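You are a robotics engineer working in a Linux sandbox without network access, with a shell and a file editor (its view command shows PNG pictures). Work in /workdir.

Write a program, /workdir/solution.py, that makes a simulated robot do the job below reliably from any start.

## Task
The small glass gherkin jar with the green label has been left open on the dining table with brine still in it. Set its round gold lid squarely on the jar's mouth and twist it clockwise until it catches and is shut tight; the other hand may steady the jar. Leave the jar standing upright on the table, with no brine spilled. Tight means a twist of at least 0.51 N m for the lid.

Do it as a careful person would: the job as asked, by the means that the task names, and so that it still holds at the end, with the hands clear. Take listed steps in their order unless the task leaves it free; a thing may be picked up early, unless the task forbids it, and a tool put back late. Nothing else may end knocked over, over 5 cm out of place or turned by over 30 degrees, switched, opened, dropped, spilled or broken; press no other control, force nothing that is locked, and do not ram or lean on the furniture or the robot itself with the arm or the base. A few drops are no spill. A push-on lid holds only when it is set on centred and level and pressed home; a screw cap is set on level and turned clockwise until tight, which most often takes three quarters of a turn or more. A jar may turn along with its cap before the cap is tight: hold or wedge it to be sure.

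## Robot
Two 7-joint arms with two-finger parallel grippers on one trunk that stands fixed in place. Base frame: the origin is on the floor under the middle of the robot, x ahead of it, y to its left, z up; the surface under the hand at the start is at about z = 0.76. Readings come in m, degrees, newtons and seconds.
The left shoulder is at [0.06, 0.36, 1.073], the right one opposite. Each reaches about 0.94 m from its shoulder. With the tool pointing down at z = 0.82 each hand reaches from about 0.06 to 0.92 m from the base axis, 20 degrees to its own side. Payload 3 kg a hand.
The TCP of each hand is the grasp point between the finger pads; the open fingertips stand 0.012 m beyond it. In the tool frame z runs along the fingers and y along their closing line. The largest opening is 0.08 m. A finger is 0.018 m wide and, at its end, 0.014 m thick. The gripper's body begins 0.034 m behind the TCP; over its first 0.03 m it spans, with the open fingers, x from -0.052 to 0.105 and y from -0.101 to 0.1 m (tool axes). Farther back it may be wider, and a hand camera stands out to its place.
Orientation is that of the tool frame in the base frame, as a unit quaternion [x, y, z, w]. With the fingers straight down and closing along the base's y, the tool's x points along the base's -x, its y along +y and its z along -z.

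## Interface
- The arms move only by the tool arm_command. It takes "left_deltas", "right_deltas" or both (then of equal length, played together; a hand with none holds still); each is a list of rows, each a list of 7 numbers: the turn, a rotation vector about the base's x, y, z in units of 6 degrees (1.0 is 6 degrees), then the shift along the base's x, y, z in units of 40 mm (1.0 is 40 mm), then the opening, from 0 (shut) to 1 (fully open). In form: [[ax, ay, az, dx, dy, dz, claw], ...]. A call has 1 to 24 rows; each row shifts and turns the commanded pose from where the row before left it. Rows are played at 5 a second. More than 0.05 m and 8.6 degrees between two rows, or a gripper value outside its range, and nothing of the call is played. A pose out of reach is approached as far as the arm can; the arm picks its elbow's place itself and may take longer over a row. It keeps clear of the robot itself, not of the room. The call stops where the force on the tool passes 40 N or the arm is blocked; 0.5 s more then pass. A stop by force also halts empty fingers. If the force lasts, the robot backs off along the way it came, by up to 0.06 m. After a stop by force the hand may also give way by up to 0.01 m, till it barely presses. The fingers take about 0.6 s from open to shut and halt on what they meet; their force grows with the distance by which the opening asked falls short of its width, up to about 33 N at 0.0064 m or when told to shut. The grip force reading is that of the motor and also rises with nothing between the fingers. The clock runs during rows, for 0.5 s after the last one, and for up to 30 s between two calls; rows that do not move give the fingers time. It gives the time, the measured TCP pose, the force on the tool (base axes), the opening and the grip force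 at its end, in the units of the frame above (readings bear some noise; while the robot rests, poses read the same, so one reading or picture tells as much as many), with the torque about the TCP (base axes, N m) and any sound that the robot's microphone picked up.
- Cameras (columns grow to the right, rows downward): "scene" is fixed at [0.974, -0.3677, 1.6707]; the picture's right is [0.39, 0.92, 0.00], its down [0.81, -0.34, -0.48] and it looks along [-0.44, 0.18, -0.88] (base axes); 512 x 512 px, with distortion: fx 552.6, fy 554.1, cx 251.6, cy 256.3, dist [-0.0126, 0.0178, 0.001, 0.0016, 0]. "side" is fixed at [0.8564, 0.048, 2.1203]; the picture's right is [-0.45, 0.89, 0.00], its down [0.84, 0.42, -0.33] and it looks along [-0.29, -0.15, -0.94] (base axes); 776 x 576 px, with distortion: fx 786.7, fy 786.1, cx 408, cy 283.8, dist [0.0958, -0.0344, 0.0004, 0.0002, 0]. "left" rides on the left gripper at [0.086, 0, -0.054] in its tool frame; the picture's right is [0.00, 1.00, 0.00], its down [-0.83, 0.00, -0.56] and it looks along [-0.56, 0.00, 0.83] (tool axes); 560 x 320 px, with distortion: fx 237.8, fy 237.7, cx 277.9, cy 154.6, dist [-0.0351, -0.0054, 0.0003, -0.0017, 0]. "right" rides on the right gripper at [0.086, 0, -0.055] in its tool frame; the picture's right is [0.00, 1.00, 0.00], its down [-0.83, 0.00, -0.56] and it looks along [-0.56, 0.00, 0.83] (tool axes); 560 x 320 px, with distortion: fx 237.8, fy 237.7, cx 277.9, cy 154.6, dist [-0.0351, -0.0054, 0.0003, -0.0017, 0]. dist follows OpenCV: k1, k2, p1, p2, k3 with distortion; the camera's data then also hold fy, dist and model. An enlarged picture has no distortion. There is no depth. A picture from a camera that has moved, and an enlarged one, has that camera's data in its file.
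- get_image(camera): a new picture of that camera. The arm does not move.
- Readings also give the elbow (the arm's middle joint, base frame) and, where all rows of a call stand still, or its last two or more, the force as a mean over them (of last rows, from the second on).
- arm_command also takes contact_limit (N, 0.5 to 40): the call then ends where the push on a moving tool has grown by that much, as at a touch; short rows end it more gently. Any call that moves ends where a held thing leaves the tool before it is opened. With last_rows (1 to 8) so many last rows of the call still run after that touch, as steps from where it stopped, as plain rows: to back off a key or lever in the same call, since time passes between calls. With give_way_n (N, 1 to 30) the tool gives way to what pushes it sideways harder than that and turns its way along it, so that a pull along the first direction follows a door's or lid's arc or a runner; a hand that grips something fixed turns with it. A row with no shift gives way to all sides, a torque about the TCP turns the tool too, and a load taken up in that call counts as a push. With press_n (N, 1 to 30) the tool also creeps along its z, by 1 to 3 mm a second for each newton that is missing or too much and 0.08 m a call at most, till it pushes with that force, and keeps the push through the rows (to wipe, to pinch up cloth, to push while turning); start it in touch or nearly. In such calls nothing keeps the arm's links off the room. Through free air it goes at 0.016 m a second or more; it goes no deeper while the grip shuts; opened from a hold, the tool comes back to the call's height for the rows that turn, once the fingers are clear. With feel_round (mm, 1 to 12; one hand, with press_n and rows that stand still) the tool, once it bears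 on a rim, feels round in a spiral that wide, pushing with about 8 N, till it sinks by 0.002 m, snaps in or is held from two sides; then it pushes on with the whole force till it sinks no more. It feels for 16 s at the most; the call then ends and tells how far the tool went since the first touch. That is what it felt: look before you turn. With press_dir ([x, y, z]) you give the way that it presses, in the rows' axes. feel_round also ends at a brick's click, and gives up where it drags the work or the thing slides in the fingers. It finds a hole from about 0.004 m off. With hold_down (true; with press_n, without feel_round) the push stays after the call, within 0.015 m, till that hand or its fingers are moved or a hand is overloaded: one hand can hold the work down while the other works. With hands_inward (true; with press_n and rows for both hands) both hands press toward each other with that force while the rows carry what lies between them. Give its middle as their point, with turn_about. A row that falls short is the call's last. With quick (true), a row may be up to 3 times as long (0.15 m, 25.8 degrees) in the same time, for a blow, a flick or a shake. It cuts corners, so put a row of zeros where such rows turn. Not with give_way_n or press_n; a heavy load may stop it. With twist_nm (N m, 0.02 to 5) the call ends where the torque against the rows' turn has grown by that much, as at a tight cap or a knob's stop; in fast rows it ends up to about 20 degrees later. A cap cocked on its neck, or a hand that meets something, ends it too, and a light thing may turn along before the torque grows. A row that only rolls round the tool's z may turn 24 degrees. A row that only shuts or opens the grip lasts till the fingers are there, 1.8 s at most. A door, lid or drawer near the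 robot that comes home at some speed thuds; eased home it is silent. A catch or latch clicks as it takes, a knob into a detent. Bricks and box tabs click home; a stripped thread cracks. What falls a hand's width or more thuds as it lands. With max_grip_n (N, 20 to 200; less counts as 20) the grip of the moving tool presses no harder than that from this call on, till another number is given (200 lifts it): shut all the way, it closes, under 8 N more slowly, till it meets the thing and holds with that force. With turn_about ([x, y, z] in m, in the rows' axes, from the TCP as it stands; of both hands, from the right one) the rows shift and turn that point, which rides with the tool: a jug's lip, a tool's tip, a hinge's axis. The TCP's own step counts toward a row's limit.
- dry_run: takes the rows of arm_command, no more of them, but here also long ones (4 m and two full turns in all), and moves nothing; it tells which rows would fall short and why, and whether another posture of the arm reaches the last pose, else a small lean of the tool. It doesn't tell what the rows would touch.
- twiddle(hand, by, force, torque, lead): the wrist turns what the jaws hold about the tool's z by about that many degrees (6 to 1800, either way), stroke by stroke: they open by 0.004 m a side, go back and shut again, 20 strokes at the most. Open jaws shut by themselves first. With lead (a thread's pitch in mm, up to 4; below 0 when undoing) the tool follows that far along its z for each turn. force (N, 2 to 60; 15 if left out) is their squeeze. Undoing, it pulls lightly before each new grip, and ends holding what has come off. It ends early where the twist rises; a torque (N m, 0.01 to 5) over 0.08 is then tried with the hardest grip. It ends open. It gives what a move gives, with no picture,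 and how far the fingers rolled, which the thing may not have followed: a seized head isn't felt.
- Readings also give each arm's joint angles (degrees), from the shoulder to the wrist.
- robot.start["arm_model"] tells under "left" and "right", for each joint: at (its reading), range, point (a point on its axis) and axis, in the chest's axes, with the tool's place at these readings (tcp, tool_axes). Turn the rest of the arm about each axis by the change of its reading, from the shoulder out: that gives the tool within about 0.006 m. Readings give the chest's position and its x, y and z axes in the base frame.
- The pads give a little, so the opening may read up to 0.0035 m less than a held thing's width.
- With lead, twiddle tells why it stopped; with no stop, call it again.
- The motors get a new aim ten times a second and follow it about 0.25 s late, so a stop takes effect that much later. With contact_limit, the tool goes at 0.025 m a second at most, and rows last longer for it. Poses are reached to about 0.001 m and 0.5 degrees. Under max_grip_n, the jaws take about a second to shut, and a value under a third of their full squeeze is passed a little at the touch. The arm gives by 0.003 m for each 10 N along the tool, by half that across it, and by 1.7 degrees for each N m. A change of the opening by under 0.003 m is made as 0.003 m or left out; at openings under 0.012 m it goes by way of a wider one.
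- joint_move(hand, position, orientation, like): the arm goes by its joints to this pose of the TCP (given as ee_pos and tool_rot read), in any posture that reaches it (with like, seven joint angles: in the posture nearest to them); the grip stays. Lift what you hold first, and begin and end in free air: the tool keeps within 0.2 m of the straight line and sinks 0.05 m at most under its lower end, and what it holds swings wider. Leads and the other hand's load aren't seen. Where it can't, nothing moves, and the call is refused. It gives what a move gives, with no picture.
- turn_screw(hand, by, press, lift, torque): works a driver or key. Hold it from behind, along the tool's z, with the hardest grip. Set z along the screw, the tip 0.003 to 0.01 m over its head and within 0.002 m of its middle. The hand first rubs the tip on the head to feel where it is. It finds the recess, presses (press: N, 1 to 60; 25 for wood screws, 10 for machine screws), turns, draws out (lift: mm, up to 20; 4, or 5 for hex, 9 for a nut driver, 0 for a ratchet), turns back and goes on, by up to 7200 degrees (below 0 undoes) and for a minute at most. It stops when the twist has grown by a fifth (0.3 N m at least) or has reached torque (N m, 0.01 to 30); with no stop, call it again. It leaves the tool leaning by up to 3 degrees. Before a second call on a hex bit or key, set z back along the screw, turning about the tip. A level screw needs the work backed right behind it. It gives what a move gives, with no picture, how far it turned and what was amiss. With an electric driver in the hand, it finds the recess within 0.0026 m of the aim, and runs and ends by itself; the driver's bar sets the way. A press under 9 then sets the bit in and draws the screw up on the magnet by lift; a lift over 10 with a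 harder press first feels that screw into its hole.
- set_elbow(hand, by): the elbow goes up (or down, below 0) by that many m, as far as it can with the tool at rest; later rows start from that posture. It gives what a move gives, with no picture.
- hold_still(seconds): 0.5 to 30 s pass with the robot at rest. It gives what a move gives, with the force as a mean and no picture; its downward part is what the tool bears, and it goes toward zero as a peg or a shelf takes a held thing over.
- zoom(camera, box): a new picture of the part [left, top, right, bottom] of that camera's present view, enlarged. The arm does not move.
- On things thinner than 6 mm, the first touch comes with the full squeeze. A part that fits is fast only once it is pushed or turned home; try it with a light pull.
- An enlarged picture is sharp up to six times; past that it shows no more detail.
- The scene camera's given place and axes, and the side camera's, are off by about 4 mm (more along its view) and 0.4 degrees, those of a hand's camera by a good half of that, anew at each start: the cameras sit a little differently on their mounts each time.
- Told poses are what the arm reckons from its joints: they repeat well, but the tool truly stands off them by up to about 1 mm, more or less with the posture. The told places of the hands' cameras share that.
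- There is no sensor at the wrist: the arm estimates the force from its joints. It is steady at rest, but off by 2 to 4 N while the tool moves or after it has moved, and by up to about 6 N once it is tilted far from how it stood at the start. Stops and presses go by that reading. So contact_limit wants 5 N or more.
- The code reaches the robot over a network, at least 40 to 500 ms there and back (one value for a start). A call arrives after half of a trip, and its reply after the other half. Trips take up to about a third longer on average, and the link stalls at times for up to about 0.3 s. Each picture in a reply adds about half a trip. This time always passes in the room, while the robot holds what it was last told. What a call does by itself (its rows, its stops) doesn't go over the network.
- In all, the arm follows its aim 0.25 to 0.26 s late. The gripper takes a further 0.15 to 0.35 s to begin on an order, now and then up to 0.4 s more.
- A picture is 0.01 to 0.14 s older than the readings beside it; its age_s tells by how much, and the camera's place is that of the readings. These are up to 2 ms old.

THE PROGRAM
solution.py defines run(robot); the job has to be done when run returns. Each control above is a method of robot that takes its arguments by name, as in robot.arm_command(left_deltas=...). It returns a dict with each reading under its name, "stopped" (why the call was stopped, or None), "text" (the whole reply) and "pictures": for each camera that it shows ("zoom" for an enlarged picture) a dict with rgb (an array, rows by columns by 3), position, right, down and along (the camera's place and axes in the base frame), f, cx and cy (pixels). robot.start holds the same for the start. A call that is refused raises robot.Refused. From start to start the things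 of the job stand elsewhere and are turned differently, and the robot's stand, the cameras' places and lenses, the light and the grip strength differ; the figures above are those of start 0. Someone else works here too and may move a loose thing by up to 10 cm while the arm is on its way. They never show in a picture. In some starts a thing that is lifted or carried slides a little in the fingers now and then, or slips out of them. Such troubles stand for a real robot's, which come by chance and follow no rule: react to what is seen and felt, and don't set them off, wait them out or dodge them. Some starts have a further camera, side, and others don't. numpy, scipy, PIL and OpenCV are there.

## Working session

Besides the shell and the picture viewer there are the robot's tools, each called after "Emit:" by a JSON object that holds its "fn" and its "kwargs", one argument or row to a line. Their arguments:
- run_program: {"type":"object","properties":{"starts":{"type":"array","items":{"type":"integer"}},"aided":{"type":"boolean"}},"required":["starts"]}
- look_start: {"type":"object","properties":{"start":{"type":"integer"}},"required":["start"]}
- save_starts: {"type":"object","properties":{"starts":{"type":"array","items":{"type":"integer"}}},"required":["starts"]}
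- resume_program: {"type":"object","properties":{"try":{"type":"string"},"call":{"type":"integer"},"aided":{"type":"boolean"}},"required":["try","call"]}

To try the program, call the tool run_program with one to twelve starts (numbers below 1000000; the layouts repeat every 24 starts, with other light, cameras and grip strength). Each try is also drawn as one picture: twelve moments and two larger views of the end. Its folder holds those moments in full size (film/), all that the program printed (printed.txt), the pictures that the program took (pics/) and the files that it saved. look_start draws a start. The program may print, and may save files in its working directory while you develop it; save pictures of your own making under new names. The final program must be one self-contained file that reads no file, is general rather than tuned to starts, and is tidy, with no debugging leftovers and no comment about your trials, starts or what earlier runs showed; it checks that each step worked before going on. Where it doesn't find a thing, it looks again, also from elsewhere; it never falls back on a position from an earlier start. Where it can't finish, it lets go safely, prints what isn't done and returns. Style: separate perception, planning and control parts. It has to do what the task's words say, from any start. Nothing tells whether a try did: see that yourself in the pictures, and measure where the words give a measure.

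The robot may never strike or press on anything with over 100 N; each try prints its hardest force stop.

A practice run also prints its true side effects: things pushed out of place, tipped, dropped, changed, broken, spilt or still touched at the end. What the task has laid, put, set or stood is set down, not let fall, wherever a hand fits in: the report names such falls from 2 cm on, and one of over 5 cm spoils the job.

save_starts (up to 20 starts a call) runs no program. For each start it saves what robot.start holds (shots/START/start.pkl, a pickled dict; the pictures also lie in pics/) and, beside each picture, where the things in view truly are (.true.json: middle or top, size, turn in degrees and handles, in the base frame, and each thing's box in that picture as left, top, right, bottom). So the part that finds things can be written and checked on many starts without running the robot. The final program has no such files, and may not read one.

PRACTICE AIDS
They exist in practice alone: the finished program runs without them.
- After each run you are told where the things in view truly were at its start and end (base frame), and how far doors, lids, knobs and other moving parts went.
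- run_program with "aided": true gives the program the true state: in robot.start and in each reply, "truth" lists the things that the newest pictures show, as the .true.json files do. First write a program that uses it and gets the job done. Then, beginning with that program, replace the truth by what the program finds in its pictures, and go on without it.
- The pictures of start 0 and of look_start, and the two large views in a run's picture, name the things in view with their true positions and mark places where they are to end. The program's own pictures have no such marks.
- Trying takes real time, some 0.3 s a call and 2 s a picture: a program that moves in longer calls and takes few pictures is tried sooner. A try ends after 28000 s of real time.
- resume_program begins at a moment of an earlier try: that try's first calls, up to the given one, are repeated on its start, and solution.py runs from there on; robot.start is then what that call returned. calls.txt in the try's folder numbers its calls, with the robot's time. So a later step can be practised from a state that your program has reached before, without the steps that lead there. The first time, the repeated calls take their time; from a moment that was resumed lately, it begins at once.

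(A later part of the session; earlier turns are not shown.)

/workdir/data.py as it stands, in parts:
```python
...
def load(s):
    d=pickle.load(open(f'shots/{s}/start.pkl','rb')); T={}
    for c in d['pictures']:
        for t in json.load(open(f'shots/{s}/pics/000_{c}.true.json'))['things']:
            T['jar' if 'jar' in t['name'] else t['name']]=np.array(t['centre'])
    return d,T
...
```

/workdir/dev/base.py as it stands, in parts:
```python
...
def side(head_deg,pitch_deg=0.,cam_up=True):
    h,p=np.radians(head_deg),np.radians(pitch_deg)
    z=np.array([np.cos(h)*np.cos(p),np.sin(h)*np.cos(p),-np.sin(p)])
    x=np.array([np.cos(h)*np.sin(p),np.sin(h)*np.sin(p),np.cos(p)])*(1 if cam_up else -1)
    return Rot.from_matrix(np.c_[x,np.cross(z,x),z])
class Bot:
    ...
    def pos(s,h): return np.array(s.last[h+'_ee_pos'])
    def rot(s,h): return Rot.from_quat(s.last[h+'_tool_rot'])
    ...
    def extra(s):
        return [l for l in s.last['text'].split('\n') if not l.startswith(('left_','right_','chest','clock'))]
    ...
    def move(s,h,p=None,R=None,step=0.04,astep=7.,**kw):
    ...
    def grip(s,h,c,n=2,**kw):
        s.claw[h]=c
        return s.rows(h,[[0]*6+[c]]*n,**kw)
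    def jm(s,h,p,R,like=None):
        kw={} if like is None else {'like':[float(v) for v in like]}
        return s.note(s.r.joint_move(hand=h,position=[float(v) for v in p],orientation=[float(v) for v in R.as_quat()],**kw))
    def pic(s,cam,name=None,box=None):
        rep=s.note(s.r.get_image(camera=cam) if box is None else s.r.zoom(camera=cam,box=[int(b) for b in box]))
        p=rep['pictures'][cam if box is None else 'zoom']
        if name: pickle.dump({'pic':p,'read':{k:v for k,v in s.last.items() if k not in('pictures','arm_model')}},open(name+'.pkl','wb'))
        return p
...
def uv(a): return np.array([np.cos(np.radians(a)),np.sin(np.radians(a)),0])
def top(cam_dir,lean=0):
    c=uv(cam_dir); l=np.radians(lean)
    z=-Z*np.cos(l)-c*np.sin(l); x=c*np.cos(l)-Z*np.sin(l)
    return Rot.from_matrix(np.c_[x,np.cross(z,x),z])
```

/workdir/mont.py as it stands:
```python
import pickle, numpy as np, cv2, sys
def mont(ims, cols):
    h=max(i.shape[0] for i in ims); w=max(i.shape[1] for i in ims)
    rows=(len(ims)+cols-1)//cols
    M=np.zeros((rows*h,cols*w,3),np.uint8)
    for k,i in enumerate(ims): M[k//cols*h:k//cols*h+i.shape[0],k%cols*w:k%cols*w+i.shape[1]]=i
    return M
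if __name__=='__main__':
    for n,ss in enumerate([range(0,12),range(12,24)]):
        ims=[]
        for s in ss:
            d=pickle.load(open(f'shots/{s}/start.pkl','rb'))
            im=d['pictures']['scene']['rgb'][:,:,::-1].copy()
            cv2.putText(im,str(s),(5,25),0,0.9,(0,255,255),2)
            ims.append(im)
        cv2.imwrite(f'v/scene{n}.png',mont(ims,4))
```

```bash
cd /workdir; grep -v "^   ! .*\['hardest" runs/015_start2/printed.txt | cut -c1-330 | head -30; sed -n 30,62p runs/015_start2/calls.txt | cut -c1-200; python3 - <<'E'
import pickle,glob
for r in ('2','4','23','0'):
  for f in sorted(glob.glob('runs/015_start%s/p*.pkl'%r))[:34]:
    d=pickle.load(open(f,'rb')); R=d['read']
    if 'set_lid' in f or 'close_in' in f and 'held' in f: print(f,R['left_ee_pos'],R['left_joint angles'],R['right_ee_pos'],R['right_joint angles'],R['right_elbow'])
E
```

```text
('jar', array([ 0.765, -0.115,  0.814])) ('lid', array([0.608, 0.057, 0.767]))
   fitting [-1. -1.] 0.889 0.0
   fitting [0. 0.] 0.886 0.0
   fitting [0. 0.] 0.874 0.0
   fitting [0. 0.] 0.874 0.0
stroke 70 total 70 twist 0.03 slack 0.18 [2.  0.5 4.8]
   ! t148 screw_tight.stroke ['stopped in row 17 (left hand): the torque grew by the amount asked; the commanded pose is now the measured one']
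stroke 69 total 139 twist 0.00 slack 0.09 [ 1.5  1.1 -0.1]
stroke 70 total 209 twist 0.54 slack -0.23 [1.2 6.8 2.5]
   ! t177 screw_tight.stroke ['stopped in row 8 (right hand): the held thing left the tool; the commanded pose is now the measured one']
   ! t178 screw_tight.stroke ['stopped in row 2 (right hand): the held thing left the tool; the commanded pose is now the measured one']
stroke 70 total 279 twist 0.50 slack -0.25 [ 2.5  2.7 -2.6]
Setback: the left hand missed its grip.
   ! t266 set_lid_on.take_lid.close_in ['stops so far: 1, the hardest at 47 N', 'stopped in row 7 (left hand): the force on the tool passed its limit at 47 N (the readings are from after the stop) (hand on the other arm); the commanded pose is now the measured one']
   ! t268 set_lid_on.take_lid.close_in ['stops so far: 2, the hardest at 47 N', 'stopped in row 3 (left hand): the force on the tool passed its limit at 44 N (the readings are from after the stop) (hand on the other arm); the commanded pose is now the measured one']
   ! t270 jar_held.park ['stops so far: 2, the hardest at 47 N']
   ! t274 jar_held.park ['stops so far: 2, the hardest at 47 N']
   ! t275 jar_held ['stops so far: 2, the hardest at 47 N']
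   ! t277 jar_held ['stops so far: 2, the hardest at 47 N']
Setback: the left hand did not arrive: stopped in row 7 (left hand): the force on the tool passed its limit at 47 N (the readings are from after the stop) (hand on the other arm); the commanded pose is now the measured one.
   ! t279 survey.park.park ['stops so far: 2, the hardest at 47 N']
   ! t282 survey.park.park ['stops so far: 2, the hardest at 47 N']
   ! t288 jar_held.locate ['stops so far: 2, the hardest at 47 N']
   ! t292 jar_held.locate ['stops so far: 2, the hardest at 47 N']
   ! t296 jar_held.park ['stops so far: 2, the hardest at 47 N']
   ! t299 jar_held ['stops so far: 2, the hardest at 47 N']
   ! t302 jar_held.close_in ['stops so far: 2, the hardest at 47 N']
   ! t306 jar_held.close_in ['stops so far: 2, the hardest at 47 N']
   ! t308 jar_held.close_in ['stops so far: 2, the hardest at 47 N']
   ! t311 jar_held.close_in ['stops so far: 2, the hardest at 47 N']
30 48.8 s get_image
31 51.7 s arm_command
32 55.3 s joint_move
33 55.7 s get_image
34 58.2 s arm_command
35 58.6 s get_image
36 61.2 s arm_command
37 61.6 s get_image
38 63.9 s arm_command
39 64.3 s get_image
40 67.6 s arm_command
41 68.7 s arm_command
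42 71.5 s arm_command
43 71.9 s get_image
44 76.5 s arm_command
45 76.9 s get_image
46 80.8 s arm_command
47 81.3 s get_image
48 83.8 s arm_command
49 84.2 s get_image
50 86.8 s arm_command
51 87.9 s arm_command
52 89.9 s arm_command
53 92.3 s arm_command
54 94.6 s arm_command
55 96.3 s arm_command
56 96.7 s get_image
57 98.0 s arm_command
58 98.4 s get_image
59 101.4 s arm_command
60 103.3 s arm_command
61 103.7 s get_image
62 104.4 s get_image
runs/015_start2/p015_right_jar_held.close_in.pkl [0.3892, 0.4697, 1.0904] [1.5, -39.2, -17.7, 150.5, -11.9, 67.8, -7.8] [0.556, -0.1613, 0.8224] [8.6, 40.7, -8.8, 126.0, 103.0, 92.6, 14.5] [0.327, -0.332, 1.2589]
runs/015_start2/p016_right_jar_held.close_in.pkl [0.3893, 0.4696, 1.0903] [1.5, -39.2, -17.7, 150.5, -11.9, 67.8, -7.8] [0.561, -0.1273, 0.8211] [10.5, 41.1, -6.2, 124.8, 106.3, 89.8, 14.9] [0.3272, -0.32, 1.257]
runs/015_start2/p017_right_jar_held.close_in.pkl [0.3893, 0.4696, 1.0903] [1.5, -39.2, -17.7, 150.5, -11.9, 67.8, -7.8] [0.5674, -0.1028, 0.8225] [11.7, 41.4, -4.5, 123.4, 108.5, 87.8, 15.5] [0.3261, -0.3109, 1.2561]
runs/015_start2/p018_right_set_lid_on.pkl [0.3893, 0.4696, 1.0903] [1.5, -39.2, -17.7, 150.5, -11.9, 67.8, -7.8] [0.5717, -0.0724, 0.8222] [13.3, 42.1, -2.3, 121.5, 111.2, 85.4, 15.9] [0.3269, -0.3001, 1.2519]
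runs/015_start2/p019_left_set_lid_on.take_lid.locate.pkl [0.6084, 0.0566, 0.9297] [25.0, 22.8, 4.3, 109.3, -2.3, 48.1, 14.7] [0.5716, -0.0724, 0.8222] [13.3, 42.1, -2.3, 121.6, 111.2, 85.3, 15.8] [0.3261, -0.3, 1.2521]
runs/015_start2/p020_left_set_lid_on.take_lid.locate.pkl [0.6084, 0.0569, 0.9305] [11.9, 23.8, 18.3, 109.2, -10.0, 48.5, -70.6] [0.5713, -0.0719, 0.8222] [13.3, 42.1, -2.2, 121.6, 111.2, 85.3, 15.8] [0.3268, -0.3, 1.2521]
runs/015_start2/p021_left_set_lid_on.take_lid.close_in.pkl [0.6083, 0.0567, 0.8051] [15.5, 36.9, 13.7, 109.0, -13.4, 35.6, -68.2] [0.5713, -0.0719, 0.8222] [13.3, 42.1, -2.2, 121.6, 111.2, 85.3, 15.8] [0.3268, -0.3, 1.2521]
runs/015_start2/p022_right_set_lid_on.pkl [0.5713, -0.0706, 0.8901] [25.0, 34.1, 17.2, 99.2, -13.0, 48.6, -52.2] [0.5713, -0.072, 0.8222] [14.5, 42.1, -3.5, 121.6, 111.7, 85.9, 16.0] [0.3251, -0.2959, 1.2521]
runs/015_start2/p023_right_set_lid_on.pkl [0.5722, -0.0702, 0.887] [25.1, 34.5, 17.0, 99.1, -13.1, 48.4, -51.8] [0.5713, -0.0721, 0.8222] [14.5, 42.1, -3.5, 121.6, 111.7, 86.0, 16.0] [0.3259, -0.297, 1.252]
runs/015_start2/p024_right_set_lid_on.pkl [0.5719, -0.0703, 0.8757] [25.2, 35.6, 16.8, 99.1, -13.4, 47.3, -51.6] [0.5715, -0.0722, 0.8221] [14.5, 42.2, -3.5, 121.6, 111.7, 86.0, 16.0] [0.3259, -0.2971, 1.2521]
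runs/015_start2/p025_right_set_lid_on.pkl [0.5719, -0.0703, 0.8757] [25.2, 35.6, 16.8, 99.1, -13.4, 47.3, -51.6] [0.5715, -0.0722, 0.8221] [14.5, 42.2, -3.5, 121.6, 111.7, 86.0, 16.0] [0.3259, -0.2971, 1.2521]
runs/015_start4/p008_right_jar_held.close_in.pkl [0.3912, 0.4692, 1.0897] [-2.3, -38.1, -14.2, 150.4, -9.5, 67.1, -9.8] [0.6185, -0.1144, 0.8223] [9.2, 45.7, -4.0, 113.9, 106.2, 87.0, 20.5] [0.3411, -0.3199, 1.2351]
runs/015_start4/p009_right_jar_held.close_in.pkl [0.3914, 0.4691, 1.0897] [-2.3, -38.1, -14.2, 150.4, -9.5, 67.1, -9.8] [0.6235, -0.0817, 0.8219] [11.0, 46.2, -1.8, 112.4, 109.1, 83.8, 20.6] [0.34, -0.3081, 1.2321]
runs/015_start4/p010_right_jar_held.close_in.pkl [0.3913, 0.4691, 1.0897] [-2.3, -38.1, -14.2, 150.4, -9.5, 67.1, -9.8] [0.6288, -0.0564, 0.8223] [12.2, 47.4, -0.4, 109.9, 110.3, 82.1, 20.9] [0.3421, -0.3001, 1.2258]
runs/015_start4/p011_right_set_lid_on.pkl [0.3913, 0.4691, 1.0897] [-2.3, -38.1, -14.2, 150.4, -9.5, 67.1, -9.8] [0.6339, -0.0269, 0.822] [13.7, 48.6, 1.3, 107.3, 112.1, 79.5, 22.0] [0.3431, -0.2891, 1.22]
runs/015_start4/p012_left_set_lid_on.take_lid.locate.pkl [0.6067, 0.1293, 0.9311] [15.9, 17.7, 7.1, 117.1, -2.7, 45.4, 33.9] [0.6339, -0.027, 0.822] [13.7, 48.6, 1.3, 107.3, 112.1, 79.4, 22.0] [0.3431, -0.2891, 1.22]
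runs/015_start4/p013_left_set_lid_on.take_lid.locate.pkl [0.6079, 0.1288, 0.9293] [4.6, 18.9, 19.1, 116.8, -8.6, 45.4, -51.4] [0.6339, -0.027, 0.822] [13.7, 48.6, 1.3, 107.3, 112.1, 79.4, 22.0] [0.3431, -0.2891, 1.22]
runs/015_start4/p014_left_set_lid_on.take_lid.close_in.pkl [0.608, 0.1271, 0.8054] [7.8, 33.1, 14.8, 116.4, -15.2, 32.2, -47.2] [0.6338, -0.027, 0.822] [13.7, 48.6, 1.3, 107.3, 112.1, 79.4, 22.0] [0.3431, -0.2891, 1.22]
runs/015_start4/p015_right_set_lid_on.pkl [0.6342, -0.024, 0.8899] [15.7, 38.7, 21.7, 92.6, -17.2, 52.0, -56.4] [0.6338, -0.0271, 0.822] [13.6, 48.6, 1.4, 107.3, 112.1, 79.5, 22.0] [0.3431, -0.2891, 1.22]
runs/015_start4/p016_right_set_lid_on.pkl [0.6345, -0.0242, 0.8749] [15.9, 40.2, 21.3, 92.5, -17.7, 50.8, -56.2] [0.6337, -0.0272, 0.8219] [13.7, 48.6, 1.3, 107.3, 112.1, 79.4, 22.0] [0.3431, -0.2891, 1.22]
runs/015_start4/p017_right_set_lid_on.pkl [0.6345, -0.0242, 0.8749] [15.9, 40.2, 21.3, 92.5, -17.7, 50.8, -56.2] [0.6337, -0.0272, 0.8219] [13.7, 48.6, 1.3, 107.3, 112.1, 79.4, 22.0] [0.3431, -0.2891, 1.22]
runs/015_start23/p013_right_jar_held.close_in.pkl [0.3898, 0.4691, 1.0909] [20.0, -44.7, -33.0, 149.5, -23.8, 71.7, 2.9] [0.5844, -0.1993, 0.8217] [5.4, 43.3, -10.4, 120.7, 99.8, 94.5, 17.3] [0.3361, -0.3492, 1.2469]
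runs/015_start23/p014_right_jar_held.close_in.pkl [0.39, 0.4691, 1.0909] [20.0, -44.7, -33.0, 149.5, -23.8, 71.8, 2.9] [0.5911, -0.1646, 0.822] [7.3, 43.3, -7.9, 119.9, 102.8, 91.6, 17.8] [0.3349, -0.3359, 1.2471]
runs/015_start23/p015_right_jar_held.close_in.pkl [0.39, 0.4691, 1.0908] [20.0, -44.7, -33.0, 149.5, -23.8, 71.7, 2.9] [0.5948, -0.1403, 0.8222] [8.5, 43.6, -6.3, 118.8, 104.3, 89.9, 18.3] [0.3359, -0.3278, 1.245]
runs/015_start23/p016_right_set_lid_on.pkl [0.39, 0.4691, 1.0908] [20.0, -44.7, -33.0, 149.5, -23.7, 71.7, 2.9] [0.6005, -0.1112, 0.8217] [11.1, 44.2, -5.3, 117.5, 107.7, 88.0, 18.7] [0.3349, -0.3139, 1.2421]
runs/015_start23/p017_left_set_lid_on.take_lid.locate.pkl [0.6437, 0.0205, 0.9301] [45.7, 31.8, -18.1, 96.5, 11.9, 53.5, 5.5] [0.6006, -0.1113, 0.8217] [11.0, 44.2, -5.3, 117.5, 107.7, 88.0, 18.7] [0.3349, -0.3139, 1.2421]
runs/015_start23/p018_left_set_lid_on.take_lid.locate.pkl [0.643, 0.0212, 0.9305] [32.9, 30.3, -3.0, 97.0, 1.6, 52.7, -79.2] [0.6005, -0.1114, 0.8217] [11.0, 44.2, -5.3, 117.5, 107.7, 88.0, 18.7] [0.3349, -0.3139, 1.2421]
runs/015_start23/p019_left_set_lid_on.take_lid.close_in.pkl [0.6427, 0.0208, 0.805] [32.8, 42.5, -3.0, 97.0, 3.4, 40.6, -79.8] [0.6005, -0.1114, 0.8217] [11.0, 44.2, -5.3, 117.5, 107.7, 88.0, 18.7] [0.3349, -0.3139, 1.2421]
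runs/015_start23/p020_right_set_lid_on.pkl [0.6008, -0.1081, 0.8903] [42.4, 40.8, -1.9, 85.6, 1.8, 53.6, -60.2] [0.6004, -0.1113, 0.8217] [11.0, 44.2, -5.2, 117.5, 107.7, 87.9, 18.7] [0.3349, -0.3139, 1.2421]
runs/015_start23/p021_right_set_lid_on.pkl [0.6008, -0.1084, 0.8754] [42.2, 42.1, -1.7, 85.7, 1.7, 52.0, -60.1] [0.6003, -0.1112, 0.8216] [10.9, 44.3, -5.2, 117.4, 107.6, 88.2, 18.8] [0.3359, -0.314, 1.242]
runs/015_start23/p022_right_set_lid_on.pkl [0.6008, -0.1084, 0.8754] [42.2, 42.1, -1.7, 85.7, 1.7, 52.0, -60.1] [0.6003, -0.1112, 0.8216] [10.9, 44.3, -5.2, 117.4, 107.6, 88.2, 18.8] [0.3359, -0.314, 1.242]
runs/015_start0/p015_right_jar_held.close_in.pkl [0.3893, 0.4705, 1.0901] [4.1, -39.7, -19.9, 150.4, -13.6, 68.1, -6.4] [0.5839, -0.1112, 0.8217] [14.6, 43.2, -8.7, 120.6, 109.2, 90.4, 17.5] [0.3299, -0.3032, 1.2481]
runs/015_start0/p016_right_jar_held.close_in.pkl [0.3893, 0.4704, 1.0901] [4.1, -39.7, -19.9, 150.4, -13.6, 68.1, -6.4] [0.5909, -0.0766, 0.8221] [16.3, 43.7, -6.2, 118.5, 112.5, 87.2, 18.2] [0.329, -0.291, 1.245]
runs/015_start0/p017_right_jar_held.close_in.pkl [0.3894, 0.4703, 1.0901] [4.1, -39.7, -19.9, 150.4, -13.6, 68.1, -6.4] [0.5955, -0.0537, 0.8215] [17.4, 44.7, -4.8, 116.4, 113.7, 85.4, 18.8] [0.3298, -0.283, 1.24]
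runs/015_start0/p018_right_set_lid_on.pkl [0.3893, 0.4703, 1.09] [4.1, -39.7, -19.9, 150.4, -13.6, 68.1, -6.4] [0.6004, -0.0234, 0.8219] [20.0, 45.6, -4.0, 114.1, 116.7, 83.3, 19.5] [0.3281, -0.269, 1.2351]
runs/015_start0/p019_left_set_lid_on.take_lid.locate.pkl [0.5695, 0.1097, 0.9296] [22.7, 14.1, 3.5, 122.6, -1.1, 43.5, 40.3] [0.6004, -0.0235, 0.8219] [20.0, 45.6, -4.0, 114.1, 116.7, 83.3, 19.5] [0.3281, -0.269, 1.2351]
runs/015_start0/p020_left_set_lid_on.take_lid.locate.pkl [0.5695, 0.11, 0.9296] [12.2, 14.3, 14.2, 122.8, -4.8, 43.3, -47.4] [0.6004, -0.0235, 0.8219] [20.0, 45.6, -4.0, 114.1, 116.7, 83.3, 19.5] [0.3281, -0.269, 1.2351]
runs/015_start0/p021_left_set_lid_on.take_lid.close_in.pkl [0.5703, 0.1097, 0.8045] [16.1, 29.3, 9.4, 122.6, -9.2, 28.6, -44.2] [0.6004, -0.0234, 0.8219] [20.0, 45.6, -4.0, 114.1, 116.7, 83.3, 19.5] [0.3281, -0.269, 1.2351]
runs/015_start0/p022_right_set_lid_on.pkl [0.6012, -0.0203, 0.8904] [20.4, 32.9, 16.5, 100.9, -12.2, 48.0, -57.3] [0.6004, -0.0235, 0.8219] [19.9, 45.6, -4.0, 114.1, 116.7, 83.3, 19.5] [0.3281, -0.269, 1.2351]
runs/015_start0/p023_right_set_lid_on.pkl [0.601, -0.0191, 0.8868] [20.0, 33.1, 16.7, 101.2, -11.8, 47.4, -57.7] [0.6004, -0.0235, 0.8219] [19.9, 45.6, -4.0, 114.1, 116.7, 83.3, 19.5] [0.3281, -0.269, 1.2351]
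runs/015_start0/p024_right_set_lid_on.pkl [0.6013, -0.0196, 0.8743] [20.3, 34.4, 16.4, 101.3, -12.4, 46.0, -57.3] [0.6003, -0.0236, 0.8219] [19.8, 45.7, -3.9, 114.0, 116.7, 83.5, 19.6] [0.329, -0.269, 1.235]
runs/015_start0/p025_right_set_lid_on.pkl [0.6013, -0.0196, 0.8743] [20.3, 34.4, 16.4, 101.3, -12.4, 46.0, -57.3] [0.6003, -0.0236, 0.8219] [19.8, 45.7, -3.9, 114.0, 116.7, 83.5, 19.6] [0.329, -0.269, 1.235]
```

View /workdir/runs/015_start2/film.png

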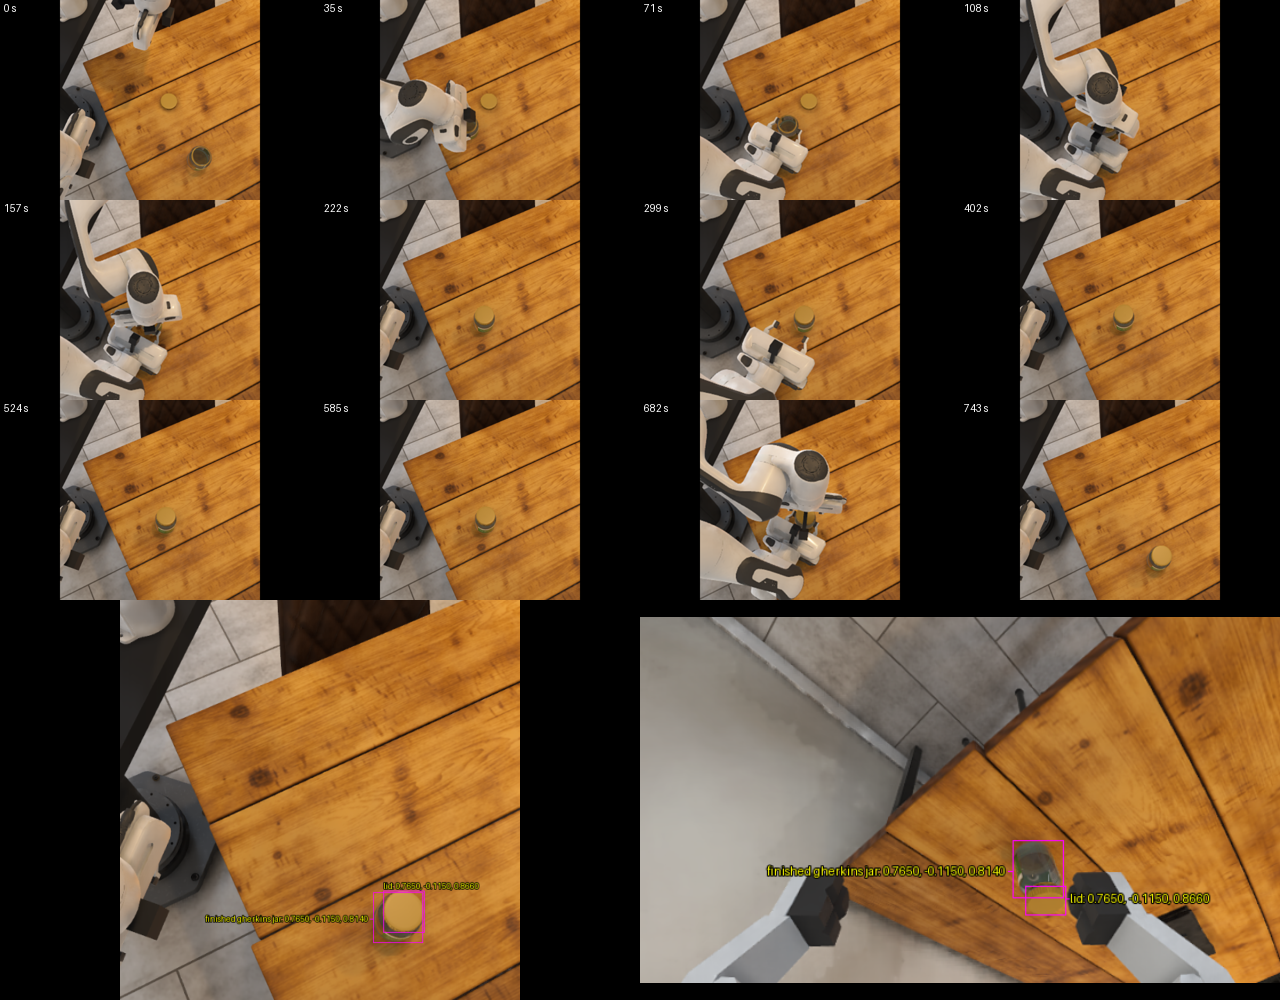

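```bash
cd /workdir; cat > pk.py <<'E'
import pickle,glob,cv2,numpy as np
def lp(f):
    d=pickle.load(open(f,'rb')); p=d['pic']
    if 'png' in p: p['rgb']=cv2.imdecode(p['png'],1)[:,:,::-1]
    return d
E
cat > v1.py <<'E'
import sys
from pk import *
from mont import mont
ims=[]
for f in sys.argv[3:]:
    d=lp(f); im=d['pic']['rgb'][:,:,::-1].copy()
    if im.shape[0]>320: im=cv2.resize(im,(int(320*im.shape[1]/im.shape[0]),320),interpolation=cv2.INTER_AREA)
    cv2.putText(im,'/'.join(f.split('/')[-2:])[:-4],(5,15),0,0.5,(0,255,255),1); ims.append(im)
cv2.imwrite(sys.argv[1],mont(ims,int(sys.argv[2])))
E
python3 v1.py v/a.png 3 runs/015_start2/p02[2-9]* runs/015_start2/p03[0-3]*; python3 - <<'E'
from pk import *
for f in sorted(glob.glob('runs/015_start2/p*.pkl'))[21:34]:
    d=lp(f); R=d['read']; print(f[16:],R['clock'],R['left_ee_pos'],R['left_grip_width'],R['left_ft_torque'],R['right_ft_torque'],R['right_contact_force'],R['right_grip_width'],R['right_grip_force'],[(t['centre'],t['yaw'],t['tilt']) for t in d['truth'].values()])
E
sed -n 62,135p runs/015_start2/calls.txt | awk '{printf "%s:%s:%s ",$1,$2,substr($4,1,3)}'
```

```text
p022_right_set_lid_on.pkl 96.3 [0.5713, -0.0706, 0.8901] 0.0601 [-0.09, -0.04, 0.03] [-0.55, 0.06, -0.21] [1.4, 2.1, 1.1] 0.0708 30.2 [([0.572, -0.07, 0.814], 117.0, 0), ([0.571, -0.071, 0.882], -42.0, 0)]
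p023_right_set_lid_on.pkl 98.0 [0.5722, -0.0702, 0.887] 0.0601 [-0.02, -0.06, 0.12] [-0.49, 0.12, -0.19] [0.4, 1.4, 1.0] 0.0708 30.1 [([0.572, -0.07, 0.814], 117.0, 0), ([0.572, -0.07, 0.879], -41.0, 0)]
p024_right_set_lid_on.pkl 103.3 [0.5719, -0.0703, 0.8757] 0.0601 [-0.11, 0.09, 0.08] [-0.53, 0.19, -0.26] [1.2, 1.8, 0.2] 0.0708 29.8 [([0.572, -0.07, 0.814], 117.0, 0), ([0.572, -0.07, 0.867], -41.0, 0)]
p025_right_set_lid_on.pkl 103.3 [0.5719, -0.0703, 0.8757] 0.0601 [-0.11, 0.09, 0.08] [-0.53, 0.19, -0.26] [1.2, 1.8, 0.2] 0.0708 29.8 [([0.572, -0.07, 0.814], 117.0, 0), ([0.572, -0.07, 0.867], -41.0, 0)]
p026_left_screw_tight.locate.pkl 111.6 [0.5719, -0.0693, 0.9582] 0.08 [-0.13, 0.12, -0.04] [-0.41, 0.0, -0.35] [0.3, 1.8, 0.7] 0.0708 29.5 [([0.572, -0.07, 0.814], 117.0, 0), ([0.572, -0.07, 0.868], -41.0, 0)]
p027_left_screw_tight.locate.pkl 115.5 [0.5719, -0.0706, 0.9581] 0.08 [-0.01, -0.08, -0.03] [-0.39, 0.06, -0.35] [1.1, 1.4, 0.6] 0.0708 30.3 [([0.572, -0.07, 0.814], 117.0, 0), ([0.572, -0.07, 0.868], -41.0, 0)]
p028_right_screw_tight.pkl 119.8 [0.5719, -0.0696, 0.8752] 0.08 [-0.08, -0.17, 0.0] [-0.38, 0.04, -0.36] [0.2, 1.1, 0.9] 0.0708 30.1 [([0.572, -0.07, 0.814], 117.0, 0), ([0.572, -0.07, 0.868], -41.0, 0)]
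p029_right_screw_tight.pkl 136.4 [0.5717, -0.0692, 0.8729] 0.08 [-0.3, 0.08, -0.11] [-0.37, -0.23, -0.28] [-2.2, 2.1, -1.1] 0.0654 28.7 [([0.575, -0.05, 0.817], 144.0, 3), ([0.574, -0.047, 0.869], -88.0, 3)]
p030_right_screw_tight.pkl 154.0 [0.5733, -0.0689, 0.873] 0.08 [-0.09, 0.29, -0.28] [-0.63, -0.57, 0.17] [-7.1, 2.4, 2.7] 0.065 26.9 [([0.578, -0.053, 0.816], 143.0, 3), ([0.577, -0.051, 0.868], -133.0, 3)]
p031_right_screw_tight.pkl 169.3 [0.5735, -0.0691, 0.8756] 0.08 [0.23, -0.23, -0.37] [-0.64, -0.69, 0.13] [-7.6, 3.5, 2.6] 0.064 24.4 [([0.578, -0.05, 0.816], 144.0, 5), ([0.577, -0.045, 0.868], -169.0, 5)]
p032_right_screw_tight.pkl 202.1 [0.5722, -0.0692, 0.8725] 0.08 [-0.09, 0.1, -0.08] [-0.54, -0.13, -0.32] [1.6, 2.6, 1.4] 0.0 23.2 [([0.61, -0.018, 0.818], 105.0, 11), ([0.607, -0.01, 0.868], 120.0, 11)]
p033_scene_survey.pkl 221.6 [0.3901, 0.4688, 1.091] 0.08 [-0.31, 0.09, 0.05] [-0.23, 0.18, 0.05] [2.9, 1.0, 0.0] 0.08 0.0 [([0.616, -0.028, 0.814], 103.0, 0), ([0.616, -0.028, 0.865], 118.0, 0)]
p034_right_survey.pkl 221.6 [0.3901, 0.4688, 1.091] 0.08 [-0.31, 0.09, 0.05] [-0.23, 0.18, 0.05] [2.9, 1.0, 0.0] 0.08 0.0 [([0.616, -0.028, 0.814], 103.0, 0), ([0.616, -0.028, 0.865], 118.0, 0)]
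62:104.4:get 63:105.7:arm 64:107.8:arm 65:109.3:arm 66:111.6:arm 67:112.0:get 68:115.5:arm 69:115.9:get 70:117.9:arm 71:119.8:arm 72:120.2:get 73:122.4:arm 74:124.0:arm 75:125.5:arm 76:129.8:arm 77:131.7:arm 78:135.3:arm 79:136.4:arm 80:136.9:get 81:139.1:arm 82:140.7:arm 83:142.2:arm 84:148.4:arm 85:150.0:arm 86:152.9:arm 87:154.0:arm 88:154.4:get 89:156.7:arm 90:158.2:arm 91:162.6:arm 92:165.0:arm 93:167.9:arm 94:169.3:arm 95:169.7:get 96:172.0:arm 97:173.5:arm 98:176.7:arm 99:178.3:arm 100:179.8:arm 101:181.3:arm 102:182.8:arm 103:184.4:arm 104:185.9:arm 105:187.4:arm 106:188.9:arm 107:190.4:arm 108:191.9:arm 109:193.5:arm 110:195.0:arm 111:196.5:arm 112:198.1:arm 113:201.0:arm 114:202.1:arm 115:202.6:get 116:204.7:arm 117:206.6:arm 118:208.3:arm 119:212.2:arm 120:214.0:arm 121:216.0:arm 122:218.1:arm 123:221.6:joi 124:222.0:get 125:222.7:get 126:223.3:get 127:224.0:get 128:227.4:arm 129:227.8:get 130:231.6:arm 131:232.0:get 132:234.9:arm 133:238.3:joi 134:238.7:get 135:241.4:arm 
```

View /workdir/v/a.png

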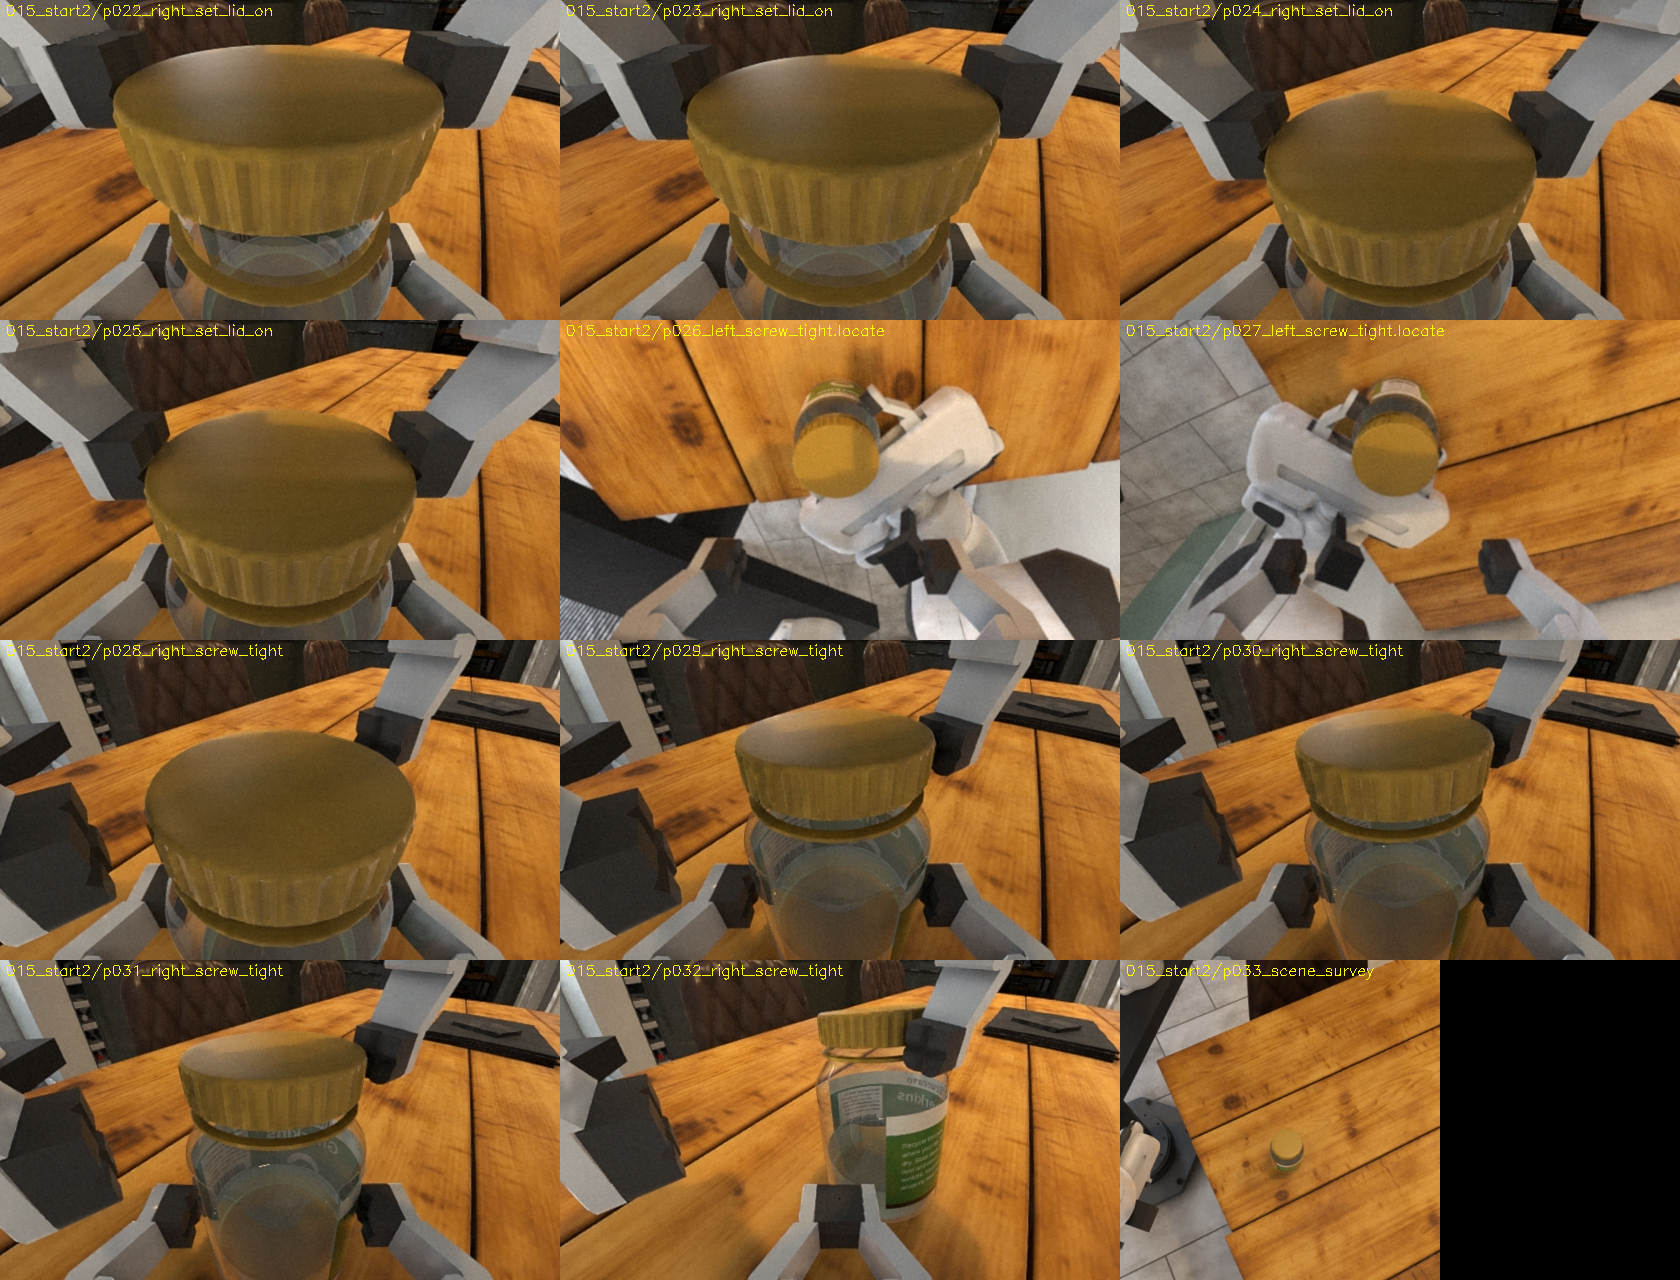

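```bash
cd /workdir; cp solution.py dev/sol015.py; cat > dev/e10.py <<'E'
def run(robot):
    b=Bot(robot); 
    def st(tag):
        b.pic('right',tag); L=b.last
        print(tag,L['clock'],'L',L['left_ee_pos'],(b.rot('left')*top(80).inv()).as_rotvec(degrees=True).round(1),L['left_contact_force'],L['left_ft_torque'],L['left_grip_width'],'R',L['right_ee_pos'],L['right_contact_force'],L['right_ft_torque'],L['right_grip_width'],[(t['centre'],t['yaw'],t['tilt']) for t in b.truth.values()])
    print(robot.start['text'])
    st('a')
    b.grip('left',1,1); st('b')
    b.move('left',[0.572,-0.07,0.8742],top(80)); st('c')
    b.move('left',[0.572,-0.07,0.8742],top(115)); st('d')
E
cat dev/base.py dev/e10.py > solution.py
```

```text
(no output)
```

Emit:
{"fn": "resume_program", "kwargs": {
  "try": "015_start2",
  "call": 76,
  "aided": true
}}

```text
start 2: the program ran to its end; ended at 139 s after 7 calls; force stops 1, the hardest at 40 N; side effects: finished jar was pushed out of place; finished jar/cap is still touched; picture: runs/016_start2/film.png
truly, at the start (base frame, m): finished gherkins jar middle [0.765, -0.115, 0.814], turned 115.0 degrees; lid middle [0.608, 0.057, 0.767], turned -45.0 degrees
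truly, at the end (base frame, m): finished gherkins jar middle [0.583, -0.031, 0.816], turned 167.0 degrees; lid middle [0.583, -0.037, 0.869], turned -79.0 degrees
clock: 129.8
left_ee_pos: [0.5728, -0.0699, 0.8743]
left_tool_rot: [0.924, 0.383, 0.001, 0.002]
left_contact_force: [2.0, 0.5, 4.8]
left_ft_torque: [-0.16, 0.12, 0.01]
left_grip_width: 0.0595
left_grip_force: 29.7
left_joint angles: [17.5, 37.5, 25.6, 98.9, -20.7, 48.1, -82.5]
left_elbow: [0.2889, 0.251, 1.2788]
right_ee_pos: [0.5715, -0.0723, 0.8219]
right_tool_rot: [0.542, 0.453, 0.543, -0.454]
right_contact_force: [1.8, 1.6, -0.8]
right_ft_torque: [-0.17, -0.25, -0.4]
right_grip_width: 0.0708
right_grip_force: 30.2
right_joint angles: [14.5, 42.1, -3.4, 121.7, 111.8, 85.9, 15.9]
right_elbow: [0.3262, -0.2971, 1.2519]
left joints allow a turn about the tool's z of: [140.0, -240.0]
chest position: [-0.0001, -0.0001, 1.0729]
chest axes: [[1.0, 0.0, 0.0001], [0.0, 1.0, 0.0], [-0.0001, 0.0, 1.0]]
a 129.8 L [0.5728, -0.0699, 0.8743] [ -0.1  -0.2 -35. ] [2.0, 0.5, 4.8] [-0.16, 0.12, 0.01] 0.0595 R [0.5715, -0.0723, 0.8219] [1.8, 1.6, -0.8] [-0.17, -0.25, -0.4] 0.0708 [([0.572, -0.07, 0.814], 117.0, 0), ([0.572, -0.07, 0.867], -111.0, 0)]
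b 132.3 L [0.5726, -0.0697, 0.8743] [ -0.   -0.2 -35. ] [0.8, 0.3, -0.2] [-0.12, 0.14, 0.11] 0.08 R [0.5714, -0.0721, 0.8219] [2.0, 2.2, 0.4] [-0.47, -0.02, -0.07] 0.0708 [([0.572, -0.07, 0.814], 117.0, 0), ([0.572, -0.07, 0.867], -111.0, 0)]
c 134.9 L [0.5656, -0.0725, 0.8714] [-0.3 -2.8 -4.2] [-15.7, 6.1, 2.2] [-0.42, -1.99, -2.22] 0.0801 R [0.5757, -0.0759, 0.8231] [15.1, -1.4, 3.5] [0.11, 2.69, 1.81] 0.0708 [([0.576, -0.073, 0.816], 126.0, 6), ([0.577, -0.067, 0.869], -110.0, 6)]
d 138.0 L [0.5693, -0.0707, 0.8767] [  2.  -11.7  23. ] [3.3, 1.6, 1.1] [-0.06, 0.03, 0.0] 0.08 R [0.5953, -0.0912, 0.8185] [1.6, 2.5, -0.9] [-0.46, 0.02, -0.06] 0.0 [([0.583, -0.032, 0.816], 167.0, 6), ([0.583, -0.037, 0.869], -79.0, 6)]
```

```bash
cd /workdir; cat > dev/e11.py <<'E'
def run(robot):
    b=Bot(robot); d=uv(80)
    b.move('left',[0.39,0.47,1.09])
    g=np.array([0.6,-0.05,0.95])
    b.jm('right',g,side(80),like=[15,23,-9,129,106,85,27]); b.move('right',g,side(80)); g=b.pos('right')
    b.move('left',g+0.06*d+0.05*Z,top(80))
    for dz in(0.049,0.053,0.057):
        out=[]
        for th in(-40,-30,-20,-10,0,10,20,30,40):
            b.move('left',g+0.02*d+dz*Z,top(80+th)); b.move('left',g+0.018*d+dz*Z,top(80+th))
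            r=b.move('left',g-0.012*d+dz*Z,step=0.001,contact_limit=5)
            e=b.pos('left')-b.pos('right'); f=np.array(b.last['left_contact_force'])
            out.append('%d:%.1f(%s %.0f)'%(th,1000*e@d,'T' if r['stopped'] else '-',f@d))
            b.move('left',g+0.02*d+dz*Z)
        print(dz,*out)
E
cat dev/base.py dev/e11.py > solution.py
```

```text
(no output)
```

Emit:
{"fn": "run_program", "kwargs": {
  "starts": [2],
  "aided": true
}}

```text
start 2: the program ran to its end; ended at 336 s after 137 calls; force stops 0; side effects: none; picture: runs/017_start2/film.png
truly, at the start (base frame, m): finished gherkins jar middle [0.765, -0.115, 0.814], turned 115.0 degrees; lid middle [0.608, 0.057, 0.767], turned -45.0 degrees
truly, at the end (base frame, m): finished gherkins jar middle [0.765, -0.115, 0.814], turned 115.0 degrees; lid middle [0.608, 0.057, 0.767], turned -45.0 degrees
0.049 -40:-12.6(- 1) -30:-2.3(T 1) -20:2.4(T -1) -10:-3.8(T 0) 0:-7.0(- 2) 10:-5.6(T 2) 20:-6.1(- 2) 30:-6.1(- 3) 40:-6.9(- 1)
0.053 -40:-6.6(- 0) -30:-6.2(- -0) -20:-6.1(- 0) -10:-6.2(- 0) 0:-7.1(- 1) 10:-7.4(- 0) 20:-6.7(- 1) 30:-5.7(- 0) 40:-5.1(- 1)
0.057 -40:-6.1(- 0) -30:-7.5(- 2) -20:-6.0(- 0) -10:-6.8(- 1) 0:-7.5(- 1) 10:-5.6(- 1) 20:-7.7(- 0) 30:-6.9(- 1) 40:-6.6(- 1)
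```

```bash
cd /workdir; cat > dev/e11.py <<'E'
def run(robot):
    b=Bot(robot); d=uv(80)
    b.move('left',[0.39,0.47,1.09])
    g=np.array([0.6,-0.05,0.95])
    b.jm('right',g,side(80),like=[15,23,-9,129,106,85,27]); b.move('right',g,side(80)); g=b.pos('right')
    b.move('left',g+0.06*d+0.05*Z,top(80))
    for dz,ths in((0.047,(-40,-30,-25,-20,-15,-10,0,10,20,30,40)),(0.050,(-25,-20,-15,20)),(0.053,(-20,20))):
        for th in ths:
            b.move('left',g+0.012*d+dz*Z,top(80+th)); b.move('left',g+0.010*d+dz*Z,top(80+th)); e0=b.pos('left')-b.pos('right')
            r=b.move('left',g-0.012*d+dz*Z,step=0.001,contact_limit=5)
            e=b.pos('left')-b.pos('right'); f=np.array(b.last['left_contact_force'])
            print(dz,th,'%.1f -> %.1f dz %.1f'%(1000*e0@d,1000*e@d,1000*e[2]),f,[l[:90] for l in b.extra() if 'allow' not in l])
            b.move('left',g+0.012*d+dz*Z)
E
cat dev/base.py dev/e11.py > solution.py
```

```text
(no output)
```

Emit:
{"fn": "run_program", "kwargs": {
  "starts": [2],
  "aided": true
}}

```text
start 2: the program ran to its end; ended at 169 s after 72 calls; force stops 0; side effects: none; picture: runs/018_start2/film.png
truly, at the start (base frame, m): finished gherkins jar middle [0.765, -0.115, 0.814], turned 115.0 degrees; lid middle [0.608, 0.057, 0.767], turned -45.0 degrees
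truly, at the end (base frame, m): finished gherkins jar middle [0.765, -0.115, 0.814], turned 115.0 degrees; lid middle [0.608, 0.057, 0.767], turned -45.0 degrees
0.047 -40 10.4 -> -12.5 dz 45.9 [ 0.3  2.5 -0.2] []
0.047 -30 9.9 -> 2.1 dz 46.1 [0.3 1.2 0.6] ['stopped in row 14 (left hand): the force on the tool changed by as much as was asked (hand']
0.047 -25 12.5 -> 1.2 dz 45.8 [0.2 0.4 0.1] ['stopped in row 16 (left hand): the force on the tool changed by as much as was asked (hand']
0.047 -20 15.1 -> 1.0 dz 45.9 [ 0.6 -1.2  0.5] ['stopped in row 20 (left hand): the force on the tool changed by as much as was asked (hand']
0.047 -15 16.7 -> 0.3 dz 46.1 [0.1 0.8 0.8] ['stopped in row 23 (left hand): the force on the tool changed by as much as was asked (hand']
0.047 -10 18.5 -> -1.0 dz 45.2 [ 1.7  3.  -0.3] []
0.047 0 18.8 -> -2.4 dz 44.7 [ 2.4  2.1 -0.8] []
0.047 10 18.8 -> -0.8 dz 45.9 [ 0.8  2.8 -0.2] []
0.047 20 18.3 -> -0.7 dz 45.9 [ 1.4  3.8 -0.4] []
0.047 30 18.5 -> -2.0 dz 44.8 [ 1.5  3.4 -0.5] []
0.047 40 19.4 -> -4.5 dz 45.2 [-0.4  1.5 -0.8] []
0.05 -25 18.8 -> -2.0 dz 48.9 [ 0.6  0.6 -0.6] []
0.05 -20 18.1 -> -3.0 dz 49.5 [ 0.2  1.  -0.2] []
0.05 -15 18.4 -> -3.0 dz 50.2 [0.9 3.2 0.5] []
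0.05 20 18.1 -> -2.4 dz 49.3 [0.9 1.4 1. ] []
0.053 -20 18.9 -> -2.8 dz 51.9 [ 2.1  0.  -0.6] []
0.053 20 19.1 -> -2.6 dz 52.0 [ 0.8  1.2 -0.8] []
```

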